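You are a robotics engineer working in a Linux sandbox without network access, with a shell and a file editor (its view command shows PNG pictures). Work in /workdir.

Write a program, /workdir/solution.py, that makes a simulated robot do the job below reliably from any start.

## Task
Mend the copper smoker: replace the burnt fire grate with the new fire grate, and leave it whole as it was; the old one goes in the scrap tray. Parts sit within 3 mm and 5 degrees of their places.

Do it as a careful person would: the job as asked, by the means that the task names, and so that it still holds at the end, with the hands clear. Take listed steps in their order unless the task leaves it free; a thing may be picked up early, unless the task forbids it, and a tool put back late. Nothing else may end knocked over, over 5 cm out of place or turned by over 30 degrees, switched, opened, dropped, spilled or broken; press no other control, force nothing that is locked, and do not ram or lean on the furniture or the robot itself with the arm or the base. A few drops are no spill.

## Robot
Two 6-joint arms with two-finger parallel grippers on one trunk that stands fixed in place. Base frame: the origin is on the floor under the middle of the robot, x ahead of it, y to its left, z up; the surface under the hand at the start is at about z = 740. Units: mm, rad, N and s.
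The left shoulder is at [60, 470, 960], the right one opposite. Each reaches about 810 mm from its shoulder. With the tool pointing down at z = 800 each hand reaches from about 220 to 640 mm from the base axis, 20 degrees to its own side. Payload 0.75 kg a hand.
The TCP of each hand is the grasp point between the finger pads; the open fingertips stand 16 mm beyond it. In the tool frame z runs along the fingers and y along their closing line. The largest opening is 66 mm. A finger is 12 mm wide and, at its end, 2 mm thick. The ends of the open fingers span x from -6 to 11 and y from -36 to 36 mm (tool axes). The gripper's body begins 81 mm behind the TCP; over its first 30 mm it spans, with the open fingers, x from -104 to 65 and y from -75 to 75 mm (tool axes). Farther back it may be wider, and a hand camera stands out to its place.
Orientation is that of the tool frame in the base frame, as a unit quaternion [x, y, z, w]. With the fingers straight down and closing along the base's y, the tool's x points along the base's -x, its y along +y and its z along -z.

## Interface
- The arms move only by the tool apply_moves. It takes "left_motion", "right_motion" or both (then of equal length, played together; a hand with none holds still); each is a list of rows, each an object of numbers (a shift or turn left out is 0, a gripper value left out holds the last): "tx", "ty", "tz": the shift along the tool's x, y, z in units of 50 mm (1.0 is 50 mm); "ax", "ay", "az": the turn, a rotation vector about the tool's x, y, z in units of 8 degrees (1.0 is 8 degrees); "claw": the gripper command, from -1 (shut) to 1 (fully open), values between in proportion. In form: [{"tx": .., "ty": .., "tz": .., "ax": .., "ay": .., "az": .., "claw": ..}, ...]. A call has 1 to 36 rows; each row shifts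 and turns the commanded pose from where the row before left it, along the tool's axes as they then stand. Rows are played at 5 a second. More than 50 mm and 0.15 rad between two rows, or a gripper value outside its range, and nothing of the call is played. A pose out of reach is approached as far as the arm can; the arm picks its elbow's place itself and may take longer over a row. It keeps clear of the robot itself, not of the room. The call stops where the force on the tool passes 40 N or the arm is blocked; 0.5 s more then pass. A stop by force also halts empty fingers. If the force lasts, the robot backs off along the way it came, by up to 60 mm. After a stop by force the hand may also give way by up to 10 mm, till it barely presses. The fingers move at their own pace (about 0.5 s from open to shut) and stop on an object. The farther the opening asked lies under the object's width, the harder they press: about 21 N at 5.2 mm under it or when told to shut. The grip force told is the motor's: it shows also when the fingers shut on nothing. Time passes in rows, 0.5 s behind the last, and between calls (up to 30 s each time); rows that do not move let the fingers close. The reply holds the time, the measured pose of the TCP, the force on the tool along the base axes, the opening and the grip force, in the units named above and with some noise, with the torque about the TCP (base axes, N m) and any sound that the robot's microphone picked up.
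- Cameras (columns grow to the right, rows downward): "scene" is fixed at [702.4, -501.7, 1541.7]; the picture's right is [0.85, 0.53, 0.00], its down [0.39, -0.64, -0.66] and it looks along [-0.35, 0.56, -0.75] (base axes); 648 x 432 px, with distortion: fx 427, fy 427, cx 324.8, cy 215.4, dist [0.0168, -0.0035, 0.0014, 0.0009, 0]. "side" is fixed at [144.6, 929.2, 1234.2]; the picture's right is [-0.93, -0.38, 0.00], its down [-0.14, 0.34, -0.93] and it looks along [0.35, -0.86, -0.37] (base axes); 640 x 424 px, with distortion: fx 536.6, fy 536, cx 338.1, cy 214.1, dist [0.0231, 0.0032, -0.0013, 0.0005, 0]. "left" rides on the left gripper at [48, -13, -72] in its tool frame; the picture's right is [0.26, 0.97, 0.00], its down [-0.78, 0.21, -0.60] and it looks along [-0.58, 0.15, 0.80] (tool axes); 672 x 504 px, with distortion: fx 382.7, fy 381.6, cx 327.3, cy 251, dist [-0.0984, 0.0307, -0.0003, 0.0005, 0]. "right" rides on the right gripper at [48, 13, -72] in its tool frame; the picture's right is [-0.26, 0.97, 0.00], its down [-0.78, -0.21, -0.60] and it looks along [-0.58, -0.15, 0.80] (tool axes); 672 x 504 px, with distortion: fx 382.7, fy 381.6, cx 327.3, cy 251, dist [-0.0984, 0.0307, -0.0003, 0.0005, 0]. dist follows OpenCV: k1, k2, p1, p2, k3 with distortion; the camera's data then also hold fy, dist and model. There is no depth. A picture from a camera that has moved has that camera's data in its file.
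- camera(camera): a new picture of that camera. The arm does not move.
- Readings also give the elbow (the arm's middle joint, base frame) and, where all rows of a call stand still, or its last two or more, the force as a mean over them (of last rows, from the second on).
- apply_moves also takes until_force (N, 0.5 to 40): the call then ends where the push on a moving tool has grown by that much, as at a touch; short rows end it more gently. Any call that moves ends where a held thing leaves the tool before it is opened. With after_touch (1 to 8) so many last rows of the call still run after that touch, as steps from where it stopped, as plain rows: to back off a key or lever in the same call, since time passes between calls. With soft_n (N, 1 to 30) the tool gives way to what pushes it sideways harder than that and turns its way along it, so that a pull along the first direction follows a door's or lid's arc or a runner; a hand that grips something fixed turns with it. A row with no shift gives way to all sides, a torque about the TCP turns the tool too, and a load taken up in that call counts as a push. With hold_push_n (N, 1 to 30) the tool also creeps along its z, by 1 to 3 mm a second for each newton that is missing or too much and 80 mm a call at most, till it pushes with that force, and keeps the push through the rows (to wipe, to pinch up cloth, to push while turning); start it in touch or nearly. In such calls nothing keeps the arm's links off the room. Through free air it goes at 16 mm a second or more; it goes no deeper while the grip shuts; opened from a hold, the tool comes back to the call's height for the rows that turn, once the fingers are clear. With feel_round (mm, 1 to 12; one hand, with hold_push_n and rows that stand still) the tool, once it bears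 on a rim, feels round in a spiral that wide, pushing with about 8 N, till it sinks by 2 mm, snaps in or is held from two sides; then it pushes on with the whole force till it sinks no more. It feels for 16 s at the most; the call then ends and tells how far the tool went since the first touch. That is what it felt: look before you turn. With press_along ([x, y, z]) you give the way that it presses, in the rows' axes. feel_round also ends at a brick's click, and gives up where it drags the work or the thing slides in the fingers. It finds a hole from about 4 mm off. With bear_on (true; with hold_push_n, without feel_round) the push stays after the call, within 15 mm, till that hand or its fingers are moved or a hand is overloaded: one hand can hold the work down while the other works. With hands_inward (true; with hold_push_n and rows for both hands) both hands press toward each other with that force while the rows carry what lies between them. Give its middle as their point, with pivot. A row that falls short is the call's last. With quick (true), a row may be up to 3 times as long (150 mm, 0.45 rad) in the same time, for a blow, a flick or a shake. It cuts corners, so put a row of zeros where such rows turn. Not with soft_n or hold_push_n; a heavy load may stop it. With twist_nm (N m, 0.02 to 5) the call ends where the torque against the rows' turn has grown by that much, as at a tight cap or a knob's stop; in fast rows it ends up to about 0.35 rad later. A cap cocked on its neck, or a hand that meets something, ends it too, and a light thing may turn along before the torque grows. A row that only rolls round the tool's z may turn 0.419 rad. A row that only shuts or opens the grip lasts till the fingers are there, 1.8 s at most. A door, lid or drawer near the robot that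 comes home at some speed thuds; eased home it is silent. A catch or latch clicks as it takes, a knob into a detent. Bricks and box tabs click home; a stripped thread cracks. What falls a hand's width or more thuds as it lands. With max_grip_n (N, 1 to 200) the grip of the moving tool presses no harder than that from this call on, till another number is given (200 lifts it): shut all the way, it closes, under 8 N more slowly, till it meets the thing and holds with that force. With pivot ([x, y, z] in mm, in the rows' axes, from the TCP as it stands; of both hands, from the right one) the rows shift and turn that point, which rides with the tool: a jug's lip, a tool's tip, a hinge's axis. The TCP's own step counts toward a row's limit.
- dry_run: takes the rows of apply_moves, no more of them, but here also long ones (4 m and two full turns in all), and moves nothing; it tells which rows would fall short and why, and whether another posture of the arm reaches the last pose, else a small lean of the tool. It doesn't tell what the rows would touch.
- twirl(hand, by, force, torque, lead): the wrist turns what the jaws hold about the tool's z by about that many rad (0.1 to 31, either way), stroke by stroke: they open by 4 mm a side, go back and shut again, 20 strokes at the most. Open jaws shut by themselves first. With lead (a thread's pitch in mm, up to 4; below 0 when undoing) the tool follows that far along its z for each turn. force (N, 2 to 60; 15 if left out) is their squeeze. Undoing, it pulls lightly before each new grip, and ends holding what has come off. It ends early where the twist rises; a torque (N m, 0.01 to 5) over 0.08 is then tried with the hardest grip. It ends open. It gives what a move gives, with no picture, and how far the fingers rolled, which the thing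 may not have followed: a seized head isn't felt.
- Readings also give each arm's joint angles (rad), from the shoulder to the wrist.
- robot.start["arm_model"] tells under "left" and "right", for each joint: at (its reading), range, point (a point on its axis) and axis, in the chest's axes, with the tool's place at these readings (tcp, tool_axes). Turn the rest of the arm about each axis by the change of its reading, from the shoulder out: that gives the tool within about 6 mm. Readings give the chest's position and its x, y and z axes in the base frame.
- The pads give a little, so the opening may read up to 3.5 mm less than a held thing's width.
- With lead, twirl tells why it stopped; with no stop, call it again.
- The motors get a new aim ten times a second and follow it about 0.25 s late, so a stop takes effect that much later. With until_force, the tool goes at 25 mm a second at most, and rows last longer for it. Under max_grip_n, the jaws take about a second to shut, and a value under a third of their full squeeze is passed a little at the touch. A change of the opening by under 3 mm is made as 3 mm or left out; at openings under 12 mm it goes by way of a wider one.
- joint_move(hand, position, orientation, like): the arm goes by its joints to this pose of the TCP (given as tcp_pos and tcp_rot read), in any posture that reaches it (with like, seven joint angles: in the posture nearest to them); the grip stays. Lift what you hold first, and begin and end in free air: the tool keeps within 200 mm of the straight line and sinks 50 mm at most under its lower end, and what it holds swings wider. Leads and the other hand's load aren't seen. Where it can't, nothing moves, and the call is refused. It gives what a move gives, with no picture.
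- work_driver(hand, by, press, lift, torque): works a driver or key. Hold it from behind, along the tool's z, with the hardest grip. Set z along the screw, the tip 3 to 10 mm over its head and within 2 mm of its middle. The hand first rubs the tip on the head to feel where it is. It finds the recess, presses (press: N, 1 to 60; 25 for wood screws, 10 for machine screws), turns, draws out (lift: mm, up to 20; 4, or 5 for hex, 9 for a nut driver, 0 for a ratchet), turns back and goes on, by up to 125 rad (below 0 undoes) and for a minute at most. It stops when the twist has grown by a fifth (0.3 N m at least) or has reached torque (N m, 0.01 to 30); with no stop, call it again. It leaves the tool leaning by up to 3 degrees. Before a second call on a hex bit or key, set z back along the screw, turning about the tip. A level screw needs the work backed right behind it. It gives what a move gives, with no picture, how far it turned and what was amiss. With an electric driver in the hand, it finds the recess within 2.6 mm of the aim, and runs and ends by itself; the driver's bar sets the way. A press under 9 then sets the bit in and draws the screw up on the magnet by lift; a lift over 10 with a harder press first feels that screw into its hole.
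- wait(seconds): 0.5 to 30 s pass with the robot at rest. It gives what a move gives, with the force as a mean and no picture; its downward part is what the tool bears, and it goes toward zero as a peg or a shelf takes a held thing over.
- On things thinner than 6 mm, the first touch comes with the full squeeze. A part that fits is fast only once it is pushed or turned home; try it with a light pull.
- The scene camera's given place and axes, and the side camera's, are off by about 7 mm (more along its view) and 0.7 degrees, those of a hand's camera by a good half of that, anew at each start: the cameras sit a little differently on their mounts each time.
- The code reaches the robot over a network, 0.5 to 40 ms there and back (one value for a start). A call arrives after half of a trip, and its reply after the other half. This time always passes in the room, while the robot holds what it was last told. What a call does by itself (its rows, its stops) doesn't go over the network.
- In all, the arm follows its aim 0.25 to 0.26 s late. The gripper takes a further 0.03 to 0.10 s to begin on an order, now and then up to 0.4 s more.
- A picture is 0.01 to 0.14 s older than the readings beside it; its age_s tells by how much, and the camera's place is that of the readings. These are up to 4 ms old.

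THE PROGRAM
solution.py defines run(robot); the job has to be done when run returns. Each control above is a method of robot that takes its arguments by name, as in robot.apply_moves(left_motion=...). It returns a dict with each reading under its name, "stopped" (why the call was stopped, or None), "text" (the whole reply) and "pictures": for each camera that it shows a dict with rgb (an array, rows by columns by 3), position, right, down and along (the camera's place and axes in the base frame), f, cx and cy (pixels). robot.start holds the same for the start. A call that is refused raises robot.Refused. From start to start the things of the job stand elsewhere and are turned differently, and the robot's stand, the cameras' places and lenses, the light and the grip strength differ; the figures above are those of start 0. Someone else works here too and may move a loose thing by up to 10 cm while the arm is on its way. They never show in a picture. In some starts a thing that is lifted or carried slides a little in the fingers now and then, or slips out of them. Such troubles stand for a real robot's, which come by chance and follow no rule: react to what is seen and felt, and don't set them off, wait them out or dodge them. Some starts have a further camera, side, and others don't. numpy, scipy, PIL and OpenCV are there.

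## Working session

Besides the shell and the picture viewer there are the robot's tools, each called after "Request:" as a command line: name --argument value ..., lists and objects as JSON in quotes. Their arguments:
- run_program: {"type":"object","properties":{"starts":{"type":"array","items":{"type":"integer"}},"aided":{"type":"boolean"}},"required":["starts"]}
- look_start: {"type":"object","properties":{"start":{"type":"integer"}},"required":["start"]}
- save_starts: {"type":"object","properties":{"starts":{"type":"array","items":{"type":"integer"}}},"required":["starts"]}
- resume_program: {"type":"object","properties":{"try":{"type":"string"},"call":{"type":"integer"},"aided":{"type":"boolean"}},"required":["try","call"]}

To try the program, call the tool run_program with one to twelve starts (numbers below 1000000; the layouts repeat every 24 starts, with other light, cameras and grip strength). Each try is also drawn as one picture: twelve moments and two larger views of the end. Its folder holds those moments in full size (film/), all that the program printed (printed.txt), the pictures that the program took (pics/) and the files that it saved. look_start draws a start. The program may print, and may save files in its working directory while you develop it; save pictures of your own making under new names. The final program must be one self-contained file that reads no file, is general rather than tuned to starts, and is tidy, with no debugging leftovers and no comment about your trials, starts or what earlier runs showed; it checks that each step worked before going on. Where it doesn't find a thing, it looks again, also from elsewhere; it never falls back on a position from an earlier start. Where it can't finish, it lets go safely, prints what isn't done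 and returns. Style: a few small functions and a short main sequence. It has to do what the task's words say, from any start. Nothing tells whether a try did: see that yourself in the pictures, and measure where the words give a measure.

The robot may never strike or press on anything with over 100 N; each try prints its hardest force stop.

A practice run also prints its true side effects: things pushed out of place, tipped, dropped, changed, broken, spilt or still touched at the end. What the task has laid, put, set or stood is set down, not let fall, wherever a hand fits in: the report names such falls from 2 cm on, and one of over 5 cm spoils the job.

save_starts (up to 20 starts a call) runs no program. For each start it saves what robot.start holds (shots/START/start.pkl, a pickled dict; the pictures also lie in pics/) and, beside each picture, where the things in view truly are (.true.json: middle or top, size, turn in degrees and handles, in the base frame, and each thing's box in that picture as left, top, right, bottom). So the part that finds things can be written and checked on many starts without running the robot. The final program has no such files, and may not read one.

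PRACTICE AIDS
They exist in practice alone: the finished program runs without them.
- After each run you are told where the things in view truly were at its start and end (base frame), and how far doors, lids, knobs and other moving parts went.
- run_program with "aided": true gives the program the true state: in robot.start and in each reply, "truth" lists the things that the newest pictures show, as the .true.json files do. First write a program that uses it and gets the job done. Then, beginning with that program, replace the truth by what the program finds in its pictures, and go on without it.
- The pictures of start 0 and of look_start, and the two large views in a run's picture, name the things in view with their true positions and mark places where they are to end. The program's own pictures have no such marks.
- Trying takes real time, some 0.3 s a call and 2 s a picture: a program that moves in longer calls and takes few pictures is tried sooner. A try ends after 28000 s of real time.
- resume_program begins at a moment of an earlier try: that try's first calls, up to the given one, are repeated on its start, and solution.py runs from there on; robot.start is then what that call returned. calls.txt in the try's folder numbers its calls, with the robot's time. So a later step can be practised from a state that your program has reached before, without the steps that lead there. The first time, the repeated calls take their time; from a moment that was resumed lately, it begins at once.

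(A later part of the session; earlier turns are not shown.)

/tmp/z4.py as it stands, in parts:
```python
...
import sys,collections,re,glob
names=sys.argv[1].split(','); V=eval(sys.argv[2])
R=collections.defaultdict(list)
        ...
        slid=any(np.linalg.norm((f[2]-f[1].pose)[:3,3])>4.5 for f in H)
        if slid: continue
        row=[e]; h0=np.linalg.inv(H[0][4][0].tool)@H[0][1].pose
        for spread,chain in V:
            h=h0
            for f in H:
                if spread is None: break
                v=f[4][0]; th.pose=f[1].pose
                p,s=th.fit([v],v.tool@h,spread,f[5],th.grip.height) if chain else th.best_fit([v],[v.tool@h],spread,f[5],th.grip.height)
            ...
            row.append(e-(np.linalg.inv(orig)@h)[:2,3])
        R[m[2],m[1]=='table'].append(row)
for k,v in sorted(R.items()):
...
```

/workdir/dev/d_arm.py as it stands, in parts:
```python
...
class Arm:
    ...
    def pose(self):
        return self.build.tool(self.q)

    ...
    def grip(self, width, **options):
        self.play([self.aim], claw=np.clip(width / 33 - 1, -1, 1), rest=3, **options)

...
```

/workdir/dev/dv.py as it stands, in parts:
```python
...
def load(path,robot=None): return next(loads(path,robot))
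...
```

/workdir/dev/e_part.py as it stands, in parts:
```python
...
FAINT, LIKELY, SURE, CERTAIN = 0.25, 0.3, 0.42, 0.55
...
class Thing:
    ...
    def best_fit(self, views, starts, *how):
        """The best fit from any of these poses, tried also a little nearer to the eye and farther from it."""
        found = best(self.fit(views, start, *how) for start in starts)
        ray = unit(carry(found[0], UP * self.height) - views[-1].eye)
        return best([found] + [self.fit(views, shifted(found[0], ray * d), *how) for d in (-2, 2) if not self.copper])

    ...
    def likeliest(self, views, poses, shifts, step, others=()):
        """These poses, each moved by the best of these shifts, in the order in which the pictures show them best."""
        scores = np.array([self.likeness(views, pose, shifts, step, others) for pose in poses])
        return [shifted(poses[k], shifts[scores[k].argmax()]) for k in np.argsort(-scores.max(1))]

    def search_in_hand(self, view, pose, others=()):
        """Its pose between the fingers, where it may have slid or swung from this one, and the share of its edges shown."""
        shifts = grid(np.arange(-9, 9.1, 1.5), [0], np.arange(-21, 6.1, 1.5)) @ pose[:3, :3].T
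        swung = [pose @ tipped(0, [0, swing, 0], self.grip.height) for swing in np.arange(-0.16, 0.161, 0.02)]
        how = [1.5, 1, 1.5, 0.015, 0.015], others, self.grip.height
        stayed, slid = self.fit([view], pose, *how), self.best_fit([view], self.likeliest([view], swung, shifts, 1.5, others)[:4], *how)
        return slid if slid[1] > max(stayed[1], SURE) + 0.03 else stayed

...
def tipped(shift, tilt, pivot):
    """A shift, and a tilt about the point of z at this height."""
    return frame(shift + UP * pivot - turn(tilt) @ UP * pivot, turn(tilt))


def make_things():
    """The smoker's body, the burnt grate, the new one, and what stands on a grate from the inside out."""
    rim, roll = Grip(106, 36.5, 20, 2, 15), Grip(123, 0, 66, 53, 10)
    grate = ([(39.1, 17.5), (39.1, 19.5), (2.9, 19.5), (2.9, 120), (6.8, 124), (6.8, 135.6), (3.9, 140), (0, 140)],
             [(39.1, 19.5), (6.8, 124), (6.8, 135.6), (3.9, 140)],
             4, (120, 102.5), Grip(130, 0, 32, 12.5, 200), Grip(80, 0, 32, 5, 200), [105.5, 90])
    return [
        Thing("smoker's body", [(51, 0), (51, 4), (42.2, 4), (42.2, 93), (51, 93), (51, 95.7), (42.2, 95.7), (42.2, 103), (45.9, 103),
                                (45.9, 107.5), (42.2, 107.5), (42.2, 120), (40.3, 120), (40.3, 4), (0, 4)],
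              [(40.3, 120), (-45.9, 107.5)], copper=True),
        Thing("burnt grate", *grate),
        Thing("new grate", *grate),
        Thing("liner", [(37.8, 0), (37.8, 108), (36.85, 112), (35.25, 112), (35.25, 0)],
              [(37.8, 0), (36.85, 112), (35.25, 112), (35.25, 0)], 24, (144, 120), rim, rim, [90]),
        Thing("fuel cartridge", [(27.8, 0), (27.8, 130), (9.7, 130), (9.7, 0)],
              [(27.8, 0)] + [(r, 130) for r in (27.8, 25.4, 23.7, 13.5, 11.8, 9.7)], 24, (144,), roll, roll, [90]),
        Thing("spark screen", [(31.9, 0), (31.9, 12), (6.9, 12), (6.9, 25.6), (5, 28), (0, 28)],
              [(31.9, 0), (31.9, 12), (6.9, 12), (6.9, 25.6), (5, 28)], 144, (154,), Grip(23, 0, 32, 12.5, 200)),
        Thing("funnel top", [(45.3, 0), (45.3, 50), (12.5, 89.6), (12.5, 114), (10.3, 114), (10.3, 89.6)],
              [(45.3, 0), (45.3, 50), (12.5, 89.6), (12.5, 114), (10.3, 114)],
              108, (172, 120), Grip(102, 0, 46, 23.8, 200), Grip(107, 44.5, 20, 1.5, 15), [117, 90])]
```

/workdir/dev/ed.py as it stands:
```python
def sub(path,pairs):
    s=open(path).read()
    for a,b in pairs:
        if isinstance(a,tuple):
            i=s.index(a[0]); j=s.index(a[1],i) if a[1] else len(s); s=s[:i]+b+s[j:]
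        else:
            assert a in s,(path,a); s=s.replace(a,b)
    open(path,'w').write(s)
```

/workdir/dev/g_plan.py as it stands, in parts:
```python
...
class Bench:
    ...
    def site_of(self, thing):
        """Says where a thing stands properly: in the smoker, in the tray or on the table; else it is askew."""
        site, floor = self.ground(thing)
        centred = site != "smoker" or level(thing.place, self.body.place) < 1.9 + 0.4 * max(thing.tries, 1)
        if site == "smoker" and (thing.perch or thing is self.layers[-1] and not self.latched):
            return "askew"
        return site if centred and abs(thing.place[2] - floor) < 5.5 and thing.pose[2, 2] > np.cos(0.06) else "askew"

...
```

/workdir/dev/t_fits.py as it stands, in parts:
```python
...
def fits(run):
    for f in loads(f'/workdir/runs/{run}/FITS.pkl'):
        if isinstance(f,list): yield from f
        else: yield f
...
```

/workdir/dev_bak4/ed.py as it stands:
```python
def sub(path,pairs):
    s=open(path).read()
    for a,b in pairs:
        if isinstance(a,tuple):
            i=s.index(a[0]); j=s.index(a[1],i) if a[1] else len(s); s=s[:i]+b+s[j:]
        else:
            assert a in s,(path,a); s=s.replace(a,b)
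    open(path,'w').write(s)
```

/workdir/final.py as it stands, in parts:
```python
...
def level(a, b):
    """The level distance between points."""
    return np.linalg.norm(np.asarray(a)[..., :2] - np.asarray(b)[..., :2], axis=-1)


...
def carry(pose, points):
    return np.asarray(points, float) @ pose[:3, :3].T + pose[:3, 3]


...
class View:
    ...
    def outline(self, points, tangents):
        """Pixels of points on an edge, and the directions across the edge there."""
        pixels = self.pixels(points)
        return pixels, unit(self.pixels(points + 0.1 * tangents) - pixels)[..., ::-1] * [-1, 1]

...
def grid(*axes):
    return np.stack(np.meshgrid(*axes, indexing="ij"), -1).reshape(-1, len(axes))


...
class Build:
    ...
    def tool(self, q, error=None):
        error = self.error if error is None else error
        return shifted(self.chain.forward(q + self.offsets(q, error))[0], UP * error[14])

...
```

View /workdir/v/a.png

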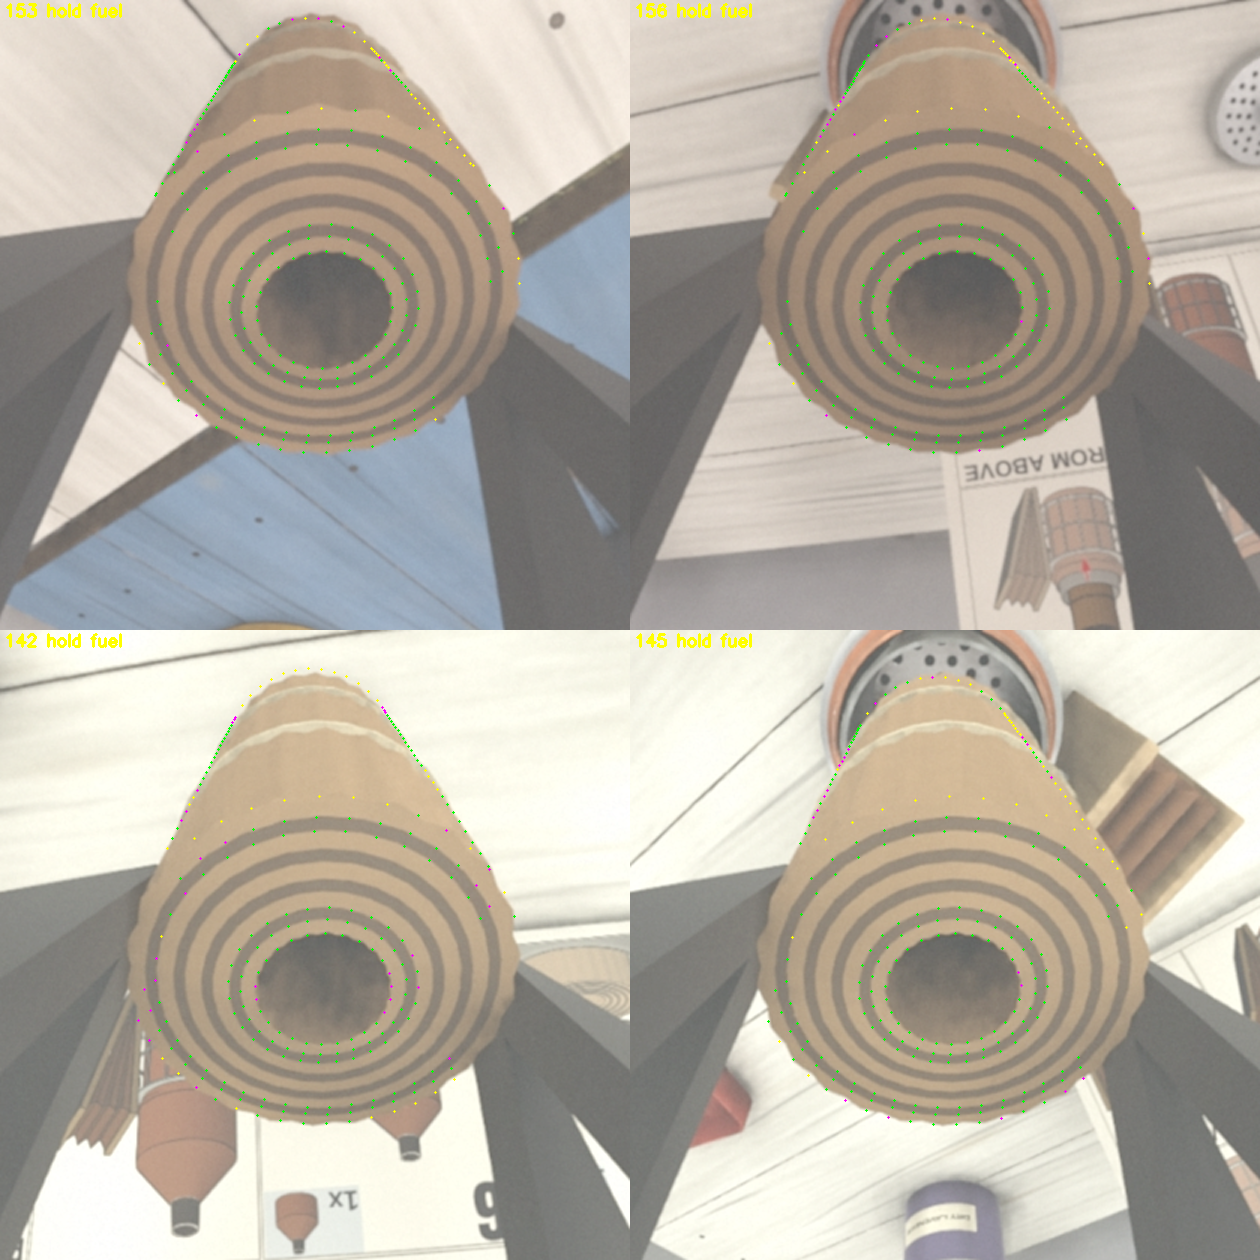

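```bash
cd /workdir; ./py - <<'E'
s=open('/tmp/z4.py').read()
s=s.replace("for spread,chain in V:\n            h=h0","for spread,chain,side,foot in V:\n            h=h0")
s=s.replace("v=f[4][0]; th.pose=f[1].pose","v=f[4][0]; th.pose=f[1].pose; th.outline[:2,0]=side; th.rings=np.array([(foot,0)]+[(r*1.006,130) for r in (27.8,25.35,23.7,13.5,11.8,9.6)])[int(foot==0):]")
s=s.replace("h0=np.linalg.inv(H[0][4][0].tool)@H[0][1].pose","h0=np.linalg.inv(H[0][4][0].tool)@H[0][1].pose; th=copy(th); th.outline=th.outline.copy()")
s=s.replace("R[m[2],m[1]=='table']","R[m[2],0]")
open('/tmp/z6.py','w').write(s)
E
S="[1.5,1,1.5,.015,.015]"; T="[1.5,1,1.5,.003,.015]"; (./py /tmp/z6.py fue "[($S,1,27.8,27.8),($S,1,28.2,28),($S,1,28.5,28),($S,1,28.8,28),($S,1,28.5,27.6),($S,1,28.5,28.4),($S,0,28.5,28)]" > /tmp/o1 2>&1 & ./py /tmp/z6.py fue "[($T,1,28.2,28),($T,1,28.5,28),($T,1,28.8,28),($T,1,28.5,27.6),($T,1,28.5,0),($T,0,28.5,28)]" > /tmp/o2 2>&1; wait); cat /tmp/o1 /tmp/o2 | cut -c1-130
```

```text
('fue', 0) 47
    orig mean [-0.47  0.5 ] sd [0.98 0.87] rms 1.48
    ([1.5, 1, 1.5, 0.015, 0.015], 1, 27.8, 27.8) mean [-0.22  0.34] sd [1.15 0.95] rms 1.54
    ([1.5, 1, 1.5, 0.015, 0.015], 1, 28.2, 28) mean [-0.18  0.02] sd [1.13 0.75] rms 1.37
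    ([1.5, 1, 1.5, 0.015, 0.015], 1, 28.5, 28) mean [-0.64 -0.14] sd [1.12 0.74] rms 1.49
    ([1.5, 1, 1.5, 0.015, 0.015], 1, 28.8, 28) mean [-1.02 -0.36] sd [1.25 0.78] rms 1.83
    ([1.5, 1, 1.5, 0.015, 0.015], 1, 28.5, 27.6) mean [-0.64 -0.14] sd [1.12 0.74] rms 1.49
    ([1.5, 1, 1.5, 0.015, 0.015], 1, 28.5, 28.4) mean [-0.64 -0.13] sd [1.11 0.74] rms 1.48
    ([1.5, 1, 1.5, 0.015, 0.015], 0, 28.5, 28) mean [-0.8 -0.2] sd [1.02 0.72] rms 1.50
('fue', 0) 47
    orig mean [-0.47  0.5 ] sd [0.98 0.87] rms 1.48
    ([1.5, 1, 1.5, 0.003, 0.015], 1, 28.2, 28) mean [-0.31 -0.15] sd [1.1  0.75] rms 1.38
    ([1.5, 1, 1.5, 0.003, 0.015], 1, 28.5, 28) mean [-0.75 -0.18] sd [1.14 0.78] rms 1.58
    ([1.5, 1, 1.5, 0.003, 0.015], 1, 28.8, 28) mean [-1.18 -0.24] sd [1.08 0.71] rms 1.76
    ([1.5, 1, 1.5, 0.003, 0.015], 1, 28.5, 27.6) mean [-0.75 -0.18] sd [1.14 0.78] rms 1.58
    ([1.5, 1, 1.5, 0.003, 0.015], 1, 28.5, 0) mean [-0.75 -0.18] sd [1.14 0.78] rms 1.58
    ([1.5, 1, 1.5, 0.003, 0.015], 0, 28.5, 28) mean [-0.95 -0.15] sd [1.09 0.79] rms 1.66
```

```bash
cd /workdir; cat > /tmp/z7.py <<'E'
from t_fits import *
import glob,collections
R=[];P=[]
for d in sorted(glob.glob('/workdir/runs/062*')+glob.glob('/workdir/runs/038*')+glob.glob('/workdir/runs/033*')):
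    prev=None; zs=[]; zp=[]
    for f in fits(d.split('/')[-1]):
        tag,th,p,share,views,others,line=f
        if tag=='rec' and not th.copper and share>.55:
            body=[t for t in others if t.copper]
            if body and level(p[:3,3],body[0].place)<10 and abs(p[2,3]-TABLE-th.seat)<4 and th.name[:3] in('lin','spa'): zp.append(p[2,3]-TABLE-th.seat)
        if not th.copper or share<0.7 or tag=='WIDE': continue
        v=views[0]; ray=carry(p,UP*120)-v.eye; t=ray[:2]/-ray[2]
        q,s=th.fit(views,p,[2,2,3,.002,.002],others)
        if np.hypot(*t)<0.6: zs.append(q[2,3]-TABLE)
        if prev is not None and line-prev[2]<9 and level(p[:3,3],prev[0])<3: P.append((*(p[:2,3]-prev[0][:2]),*(t-prev[1])))
        prev=(p[:3,3],t,line)
    if zs and zp: R.append((np.median(zs),np.median(zp)))
R=np.array(R); print('body z, part z',R.mean(0),R.std(0),np.corrcoef(R.T)[0,1])
P=np.array(P); k=np.hypot(P[:,2],P[:,3])>0.25; P=P[k]; print(len(P),'slope (mm of z error)',(P[:,:2]*P[:,2:]).sum()/(P[:,2:]**2).sum())
E
./py /tmp/z7.py
```

```text
body z, part z [0.34 0.72] [0.68 0.92] 0.9455475123276946
150 slope (mm of z error) -0.7593975849421322
```

```bash
cd /workdir; ls shots/3 shots/3/pics; python3 -c "
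import json,glob
d=json.load(open(glob.glob('shots/3/pics/*scene*.true.json')[0]))
print(json.dumps(d)[:2500])"
```

```text
shots/3:
pics
start.pkl

shots/3/pics:
000_left.json
000_left.png
000_left.true.json
000_right.json
000_right.png
000_right.true.json
000_scene.json
000_scene.png
000_scene.true.json
000_side.json
000_side.png
000_side.true.json
{"time_s": 0.0, "things": [{"name": "copper smoker", "centre": [405.0, 123.0, 807.0], "size": [169.0, 102.0, 135.0], "yaw": -14.0, "tilt": 0, "foot_top_z": [740.0, 875.0], "box": [272, 216, 313, 264]}, {"name": "new fire grate", "centre": [388.0, -60.0, 810.0], "size": [78.0, 78.0, 140.0], "yaw": -149.0, "tilt": 0, "foot_top_z": [740.0, 880.0], "box": [316, 244, 335, 276]}, {"name": "spark screen", "centre": [372.0, 131.0, 898.0], "size": [64.0, 62.0, 28.0], "yaw": -14.0, "tilt": 0, "foot_top_z": [884.0, 912.0]}, {"name": "smoker funnel top", "centre": [372.0, 131.0, 905.0], "size": [91.0, 91.0, 114.0], "yaw": -14.0, "tilt": 0, "foot_top_z": [848.0, 962.0], "box": [272, 211, 295, 244]}, {"name": "scrap tray", "top": [540.0, -308.0, 744.0], "size": [120.0, 180.0], "yaw": -73.0}, {"name": "smoker leaflet", "centre": [693.0, 230.0, 873.0], "size": [420.0, 193.0, 265.0], "yaw": -98.0, "tilt": 0, "foot_top_z": [740.0, 1005.0], "box": [263, 145, 355, 241]}, {"name": "scrap tray", "centre": [540.0, -308.0, 757.0], "size": [130.0, 190.0, 35.0], "yaw": -73.0, "tilt": 0, "foot_top_z": [740.0, 775.0], "box": [381, 251, 420, 291]}]}
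```

```bash
cd /workdir; sed -i 's/th.outline\[:2,0\]=side;/th.outline=np.array([(foot,0),(side,130),(9.6,130),(9.6,0)]) if side>20 else np.array([(foot,0),(side+20,12),(side+20,118),(28,130),(9.6,130),(9.6,0)]);/' /tmp/z6.py; S="[1.5,1,1.5,.015,.015]"; (./py /tmp/z6.py fue "[($S,0,28.2,28.2),($S,0,28.1,28.1),($S,0,28.0,28.0)]" > /tmp/o1 2>&1 & ./py /tmp/z6.py fue "[($S,0,8.2,27.8),($S,0,8.3,27.8),($S,0,8.1,27.8)]" > /tmp/o2 2>&1; wait); cat /tmp/o1 /tmp/o2 | cut -c1-130
```

```text
('fue', 0) 47
    orig mean [-0.47  0.5 ] sd [0.98 0.87] rms 1.48
    ([1.5, 1, 1.5, 0.015, 0.015], 0, 28.2, 28.2) mean [-0.88  0.05] sd [1.14 0.82] rms 1.66
    ([1.5, 1, 1.5, 0.015, 0.015], 0, 28.1, 28.1) mean [-0.77  0.07] sd [1.27 0.86] rms 1.72
    ([1.5, 1, 1.5, 0.015, 0.015], 0, 28.0, 28.0) mean [-0.51  0.1 ] sd [1.37 0.87] rms 1.70
('fue', 0) 47
    orig mean [-0.47  0.5 ] sd [0.98 0.87] rms 1.48
    ([1.5, 1, 1.5, 0.015, 0.015], 0, 8.2, 27.8) mean [-0.51 -0.06] sd [1.17 0.84] rms 1.53
    ([1.5, 1, 1.5, 0.015, 0.015], 0, 8.3, 27.8) mean [-0.57 -0.04] sd [1.15 0.81] rms 1.52
    ([1.5, 1, 1.5, 0.015, 0.015], 0, 8.1, 27.8) mean [-0.49  0.06] sd [1.32 0.83] rms 1.64
```

```bash
cd /workdir; sed -i 's/p,s=th.fit(\[v\],v.tool@h,spread,f\[5\],th.grip.height) if chain else .*/th.rings[1:,0]\/=(1.006 if side==27.8 else 1); th.rings=th.rings[chain:]; p,s=th.search_in_hand(v,v.tool@h,f[5])/' /tmp/z6.py; S="1"; (./py /tmp/z6.py fue "[(1,0,27.8,27.8),(1,1,28.2,28.2)]" > /tmp/o1 2>&1 & ./py /tmp/z6.py fue "[(1,0,8.2,27.8),(1,1,28.1,28.1)]" > /tmp/o2 2>&1; wait); cat /tmp/o1 /tmp/o2 | cut -c1-130
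```

```text
('fue', 0) 47
    orig mean [-0.47  0.5 ] sd [0.98 0.87] rms 1.48
    (1, 0, 27.8, 27.8) mean [-0.69  0.58] sd [1.36 0.85] rms 1.84
    (1, 1, 28.2, 28.2) mean [-0.55  0.15] sd [1.2  0.77] rms 1.53
('fue', 0) 47
    orig mean [-0.47  0.5 ] sd [0.98 0.87] rms 1.48
    (1, 0, 8.2, 27.8) mean [-0.67  0.12] sd [1.2  0.76] rms 1.58
    (1, 1, 28.1, 28.1) mean [-0.35  0.16] sd [1.25 0.79] rms 1.52
```

```bash
cd /workdir; ./py - <<'E'
s=open('/tmp/z4.py').read()
s=s.replace("for spread,chain in V:","for spread,margin,n in V:").replace("if slid: continue","")
s=s.replace("h0=np.linalg.inv(H[0][4][0].tool)@H[0][1].pose","h0=np.linalg.inv(H[0][4][0].tool)@H[0][1].pose; th=copy(th)\n        if m[2]=='fue': th.outline=np.array([(27.8,0),(28.2,12),(28.2,118),(28,130),(9.6,130),(9.6,0)]); th.rings=np.array([(27.8,0)]+[(r*1.006,130) for r in (27.8,25.35,23.7,13.5,11.8,9.6)])")
import re
s=re.sub(r"p,s=th.fit.*","p,s=sih(th,v,v.tool@h,f[5],margin,n,spread)",s)
s=s.replace("R[m[2],m[1]=='table']","R[m[2],0]")
s=s.replace("names=sys","""def sih(self,view,pose,others,margin,n,sp):
    how = [1.5, 1, 1.5, sp, sp], others, self.grip.height
    stayed=self.fit([view], pose, *how)
    if stayed[1]+margin>0.95: return stayed
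    shifts = grid(np.arange(-9, 9.1, 1.5), [0], np.arange(-12, 6.1, 1.5)) @ pose[:3, :3].T
    swung = [pose @ tipped(0, [0, swing, 0], self.grip.height) for swing in np.arange(-0.16, 0.161, 0.02)]
    c=self.likeliest([view], swung, shifts, 1.5, others)
    slid = self.best_fit([view], c[:n], *how) if n else self.fit([view],c[0],*how)
    return slid if slid[1] > max(stayed[1], SURE) + margin else stayed
names=sys""")
open('/tmp/z8.py','w').write(s)
E
V="[(.015,.03,0),(.015,.03,4),(.015,.08,4),(.015,.15,4)]"; (./py /tmp/z8.py fue "$V" > /tmp/o1 2>&1 & ./py /tmp/z8.py new "$V" > /tmp/o2 2>&1; wait); cat /tmp/o1 /tmp/o2 | cut -c1-130
```

```text
('fue', 0) 50
    orig mean [-0.45  0.5 ] sd [0.98 0.88] rms 1.48
    (0.015, 0.03, 0) mean [-0.49  0.07] sd [1.14 0.7 ] rms 1.43
    (0.015, 0.03, 4) mean [-0.7   0.15] sd [1.24 0.75] rms 1.62
    (0.015, 0.08, 4) mean [-0.55  0.11] sd [1.08 0.71] rms 1.41
    (0.015, 0.15, 4) mean [-0.55  0.11] sd [1.08 0.71] rms 1.41
('new', 0) 34
    orig mean [-0.66  0.09] sd [0.75 0.68] rms 1.21
    (0.015, 0.03, 0) mean [-0.63  0.1 ] sd [0.69 0.75] rms 1.20
    (0.015, 0.03, 4) mean [-0.56  0.15] sd [1.15 0.77] rms 1.50
    (0.015, 0.08, 4) mean [-0.63  0.1 ] sd [0.69 0.75] rms 1.20
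    (0.015, 0.15, 4) mean [-0.63  0.09] sd [0.69 0.75] rms 1.20
```

```bash
cd /workdir; cat > /tmp/e1.py <<'E'
from ed import sub
sub('/workdir/dev/e_part.py',[
('return slid if slid[1] > max(stayed[1], SURE) + 0.03 else stayed','return slid if slid[1] > max(stayed[1] + 0.08, SURE + 0.03) else stayed'),
('''[(27.8, 0), (27.8, 130), (9.7, 130), (9.7, 0)],
              [(27.8, 0)] + [(r, 130) for r in (27.8, 25.4, 23.7, 13.5, 11.8, 9.7)]''','''[(27.8, 0), (28.2, 12), (28.2, 118), (28, 130), (9.65, 130), (9.65, 0)],
              [(27.8, 0)] + [(r, 130) for r in (28, 25.5, 23.85, 13.6, 11.9, 9.65)]'''),
])
sub('/workdir/dev/g_plan.py',[
('< 1.9 + 0.4 * max(thing.tries, 1)','< 2 + 0.2 * max(thing.tries, 1)'),
])
E
./py /tmp/e1.py
grep -c . runs/062_start69/log.txt; sed -n 100,128p runs/062_start69/log.txt | cut -c1-110; sed -n 128,170p runs/062_start68/log.txt | cut -c1-110
```

```text
225
rec smo @418.2 223.5 740.0 d(-1.3 2.2 0.1) t(0.0 0.0) 0.62
hold new @419.4 225.9 877.2 d(-0.2 -0.1 0.2) t(0.0 -0.2) 0.80 F(1.3 1.0 3.3) n223 
low new @417.7 225.9 866.3 d(-0.5 2.4 -0.7) t(0.2 -0.3) 12.40 F(0.8 -0.2 3.6) n224 
hold new @418.6 225.7 866.4 d(-0.1 -0.0 0.2) t(0.0 -0.1) 0.81 F(0.8 -0.2 3.6) n225 
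rec smo @418.2 223.5 740.0 d(0.0 0.0 -0.0) t(0.0 0.0) 0.00
low new @419.7 225.6 854.1 d(1.5 2.1 -0.9) t(-0.2 -0.1) 12.40 F(1.2 -1.2 2.7) n231 
hold new @422.3 224.8 872.5 d(0.1 0.2 -0.0) t(-0.5 0.0) 0.80 F(1.4 -1.7 -6.7) n233 
rec smo @418.2 223.5 740.0 d(0.0 0.0 -0.0) t(0.0 0.0) 0.00
low new @418.9 223.8 854.6 d(0.7 0.4 -0.4) t(-0.3 0.1) 12.70 F(0.0 -0.8 3.5) n239 
low new @419.0 223.8 849.1 d(0.8 0.3 -0.4) t(-0.3 0.1) 12.70 F(0.8 -0.2 3.5) n240 
hold new @419.3 223.6 848.6 d(0.1 -0.1 -0.2) t(-0.2 0.1) 0.82 F(0.8 -0.2 3.5) n241 
rec smo @424.2 220.6 740.0 d(6.0 -2.9 -0.0) t(0.0 0.0) 0.03
low new @419.7 222.6 841.5 d(1.5 -0.9 4.0) t(-0.4 0.5) 12.70 F(1.4 -3.4 11.1) n246 
hold new @419.7 225.4 854.5 d(-1.9 2.7 0.2) t(0.2 -0.6) 0.87 F(0.5 -0.5 -6.7) n248 
rec smo @424.2 220.6 740.0 d(6.0 -2.9 -0.0) t(0.0 0.0) 0.03
low new @418.9 222.7 841.8 d(0.7 -0.7 4.3) t(-0.3 0.4) 12.70 F(-2.3 -0.1 8.5) n250 
hold new @418.3 224.6 855.6 d(-2.7 2.0 1.2) t(0.2 -0.2) 0.84 F(1.2 -0.7 -6.9) n252 
rec smo @418.2 223.5 740.0 d(0.0 0.0 -0.0) t(0.0 0.0) 0.00
low new @422.9 222.6 843.5 d(3.9 -2.3 6.0) t(-0.8 0.7) 12.70 F(2.2 -2.8 14.0) n256 
hold new @424.2 225.1 852.5 d(-1.7 2.1 -1.4) t(0.5 -0.3) 0.82 F(1.4 -1.1 -6.9) n258 
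rec smo @418.2 223.5 740.0 d(0.0 0.0 -0.0) t(0.0 0.0) 0.00
low new @417.7 223.4 841.5 d(1.1 -0.0 4.0) t(-0.4 0.4) 12.70 F(0.5 -2.2 8.4) n261 
hold new @418.6 222.8 855.8 d(-1.7 0.8 0.2) t(-0.1 0.2) 0.81 F(3.4 -2.0 -5.4) n263 
rec smo @418.2 223.5 740.0 d(0.0 0.0 -0.0) t(0.0 0.0) 0.00
low new @419.3 223.3 837.1 d(0.3 1.3 -0.4) t(-0.2 0.2) 12.70 F(0.1 -0.4 3.6) n269 
low new @419.5 222.7 825.9 d(0.5 0.6 -1.2) t(-0.1 0.2) 12.70 F(1.3 -1.0 3.3) n270 
low new @419.8 221.1 750.6 d(0.8 -1.0 -0.4) t(-0.1 0.2) 12.70 F(0.9 -1.3 4.2) n271 
rec smo @418.4 221.4 740.0 d(0.2 -2.0 -0.0) t(0.0 -0.0) 0.50
low new @419.8 220.3 744.6 d(0.6 0.3 -0.4) t(0.1 0.0) 12.70 F(-1.4 1.3 3.7) n276 
rec lin @325.4 499.6 739.3 d(-0.4 0.1 0.7) t(0.1 -0.1) 0.77
rec lin @325.0 499.9 739.4 d(-0.4 0.3 0.1) t(0.1 -0.2) 0.86
grip lin @322.9 500.3 738.8 d(-2.1 0.5 -0.6) t(0.5 -0.4) 2.00 F(0.7 -0.1 5.1) n281 
hold lin @326.1 499.7 788.3 d(1.0 -0.4 0.4) t(-0.8 -0.3) 0.97 F(1.0 -0.4 -8.4) n284 
hold lin @317.9 38.8 900.8 d(-0.1 -0.1 -0.0) t(0.4 -0.2) 0.86 F(-8.9 16.0 -8.0) n287 
rec smo @414.1 101.9 740.0 d(0.0 0.0 0.0) t(0.0 0.0) 0.00
WIDE smo @397.7 65.9 740.0 d(-16.3 -35.9 0.0) t(-0.0 0.0) 0.13
hold lin @340.3 32.0 902.5 d(0.0 -0.0 -0.0) t(0.2 -0.2) 0.87 F(-11.2 19.1 -9.1) n289 
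rec smo @413.4 100.4 740.0 d(-0.7 -1.4 0.0) t(-0.0 -0.0) 0.91
hold lin @413.2 101.2 894.9 d(-0.1 -0.0 0.1) t(0.3 -0.5) 0.86 F(9.5 -13.5 0.9) n291 
low lin @413.1 99.6 890.5 d(-0.3 -0.8 -0.5) t(0.1 0.1) 2.00 F(14.8 -16.0 3.6) n292 
hold lin @413.3 99.7 890.2 d(0.1 0.1 -0.1) t(0.2 -0.0) 0.84 F(14.8 -16.0 3.6) n293 
rec smo @414.4 101.5 740.0 d(1.0 1.0 -0.0) t(0.0 0.0) 0.76
low lin @414.8 101.3 879.3 d(0.4 -0.2 0.3) t(-0.3 0.2) 2.00 F(9.3 -11.0 3.5) n297 
low lin @413.5 101.3 863.6 d(-0.9 -0.2 -3.4) t(0.6 -0.2) 2.00 F(0.6 -2.5 2.1) n298 
hold lin @413.7 101.1 869.0 d(-0.3 -0.1 0.0) t(0.7 -0.2) 0.75 F(-11.7 12.9 -5.2) n300 
rec smo @414.3 101.5 740.0 d(-0.1 0.0 0.0) t(-0.0 -0.0) 1.00
low lin @414.3 102.7 852.5 d(0.0 1.3 -2.5) t(0.2 -0.2) 2.00 F(9.6 -11.1 1.9) n306 
low lin @413.9 102.1 844.9 d(-0.4 0.7 2.3) t(0.2 -0.0) 2.00 F(12.7 -12.3 1.2) n307 
low lin @413.1 101.9 765.2 d(-1.2 0.4 -5.8) t(0.4 -0.4) 2.00 F(1.2 -1.1 3.0) n308 
rec smo @413.9 101.2 740.0 d(-0.4 -0.3 -0.0) t(-0.0 0.0) 0.95
low lin @412.5 102.8 763.3 d(-1.4 1.7 -1.7) t(0.1 -0.3) 2.00 F(4.8 -6.5 0.9) n315 
rec smo @413.8 101.6 740.0 d(-0.1 0.4 0.0) t(-0.0 0.0) 0.95
low lin @416.2 99.7 766.5 d(2.4 -1.9 1.5) t(-0.5 0.3) 1.90 F(-3.8 5.1 -1.1) n323 
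rec smo @414.5 101.1 740.0 d(0.7 -0.5 0.0) t(0.0 -0.0) 1.00
low lin @413.7 102.2 764.0 d(-0.8 1.1 -1.0) t(-0.0 -0.0) 1.90 F(1.1 -2.8 2.8) n329 
rec lin @412.9 104.1 762.9 d(-0.8 1.9 -1.1) t(0.0 0.0) 0.77
 + smo @414.0 102.0 740.0 d(-0.5 0.9 -0.0) t(-0.0 0.0) 0.95
TRUTH askew lin F(8.7 -10.3 -0.4) n334  true None body None me 412.9 104.1 762.9
CK 334 smo
PLAN left 0 [414. 102. 764.] lin
rec lin @412.8 103.9 762.8 d(-0.1 -0.2 -0.1) t(0.0 0.0) 0.82
 + smo @414.0 101.8 740.0 d(-0.0 -0.1 -0.0) t(-0.0 0.0) 0.97
rec lin @412.6 104.0 762.9 d(-0.2 0.1 0.1) t(0.1 0.0) 0.84
 + smo @413.9 101.7 740.0 d(-0.1 -0.1 -0.0) t(-0.0 0.0) 0.95
grip lin @410.8 104.1 762.6 d(-1.8 0.1 -0.3) t(0.3 0.0) 1.60 F(6.9 -5.9 -0.1) n345 
hold lin @409.8 107.3 890.0 d(1.7 -0.8 0.2) t(-0.0 -0.1) 0.87 F(-8.4 9.4 -7.0) n348 
hold lin @459.6 229.3 903.5 d(0.1 0.1 0.1) t(-0.2 -0.0) 0.93 F(7.0 -5.1 -0.9) n350 
rec smo @412.3 106.1 740.0 d(-1.6 4.4 0.0) t(0.0 -0.0) 0.73
hold lin @411.3 105.1 898.8 d(-0.1 -0.0 0.0) t(0.2 0.3) 0.89 F(9.3 -11.4 3.8) n352 
low lin @411.6 105.6 893.7 d(-0.7 -0.4 2.7) t(0.1 0.2) 1.60 F(10.8 -12.6 3.2) n353 
hold lin @411.9 105.8 893.5 d(0.0 -0.0 -0.0) t(0.1 0.1) 0.85 F(10.8 -12.6 3.2) n354 
rec smo @412.0 104.7 740.0 d(-0.2 -1.3 -0.0) t(-0.0 -0.0) 0.74
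```

```bash
cd /workdir && python3 dev/build.py && wc -l final.py && diff <(cat final_043.py) final.py | wc -l && cat dev/build.py
```

```text
1688 lines 85992 bytes; longest 150
1687 final.py
578
import re
parts=['a_kin','b_see','c_cal','d_arm','e_part','f_table','g_plan','h_job','i_main']
DOC='''"""Mends the copper smoker: takes it apart, swaps its fire grate and puts it together again.

Both hands first look over the table; the pictures calibrate the arms and show where things are.
Then one part after the other is found again, gripped, carried, set down and checked by a new picture.
The next move always follows from where the parts are seen to be, so mishaps are made good on the way.
"""
'''
imports={}; plain=set(); body=[]
for p in parts:
    lines=[]
    for l in open(f'/workdir/dev/{p}.py').read().split('\n'):
        if l.endswith('#dbg') or re.match(r'from [a-i]_\w+ import \*',l): continue
        m=re.match(r'from (\S+) import (.*)',l)
        if m: imports.setdefault(m[1],set()).update(m[2].split(', ')); continue
        if l.startswith('import '): plain.add(l); continue
        lines.append(l)
    body.append('\n'.join(lines).strip('\n'))
f=lambda ks:''.join(f'from {k} import {", ".join(sorted(imports[k]))}\n' for k in sorted(ks))
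head=DOC+f(k for k in imports if not k.startswith('scipy'))+'\n'+''.join(l+'\n' for l in sorted(plain))+f(k for k in imports if k.startswith('scipy'))
src=head+'\n'+'\n\n\n'.join(body)+'\n'
compile(src,'solution.py','exec'); open('/workdir/final.py','w').write(src); print(len(src.split('\n')),'lines',len(src),'bytes; longest',max(map(len,src.split('\n'))))
```

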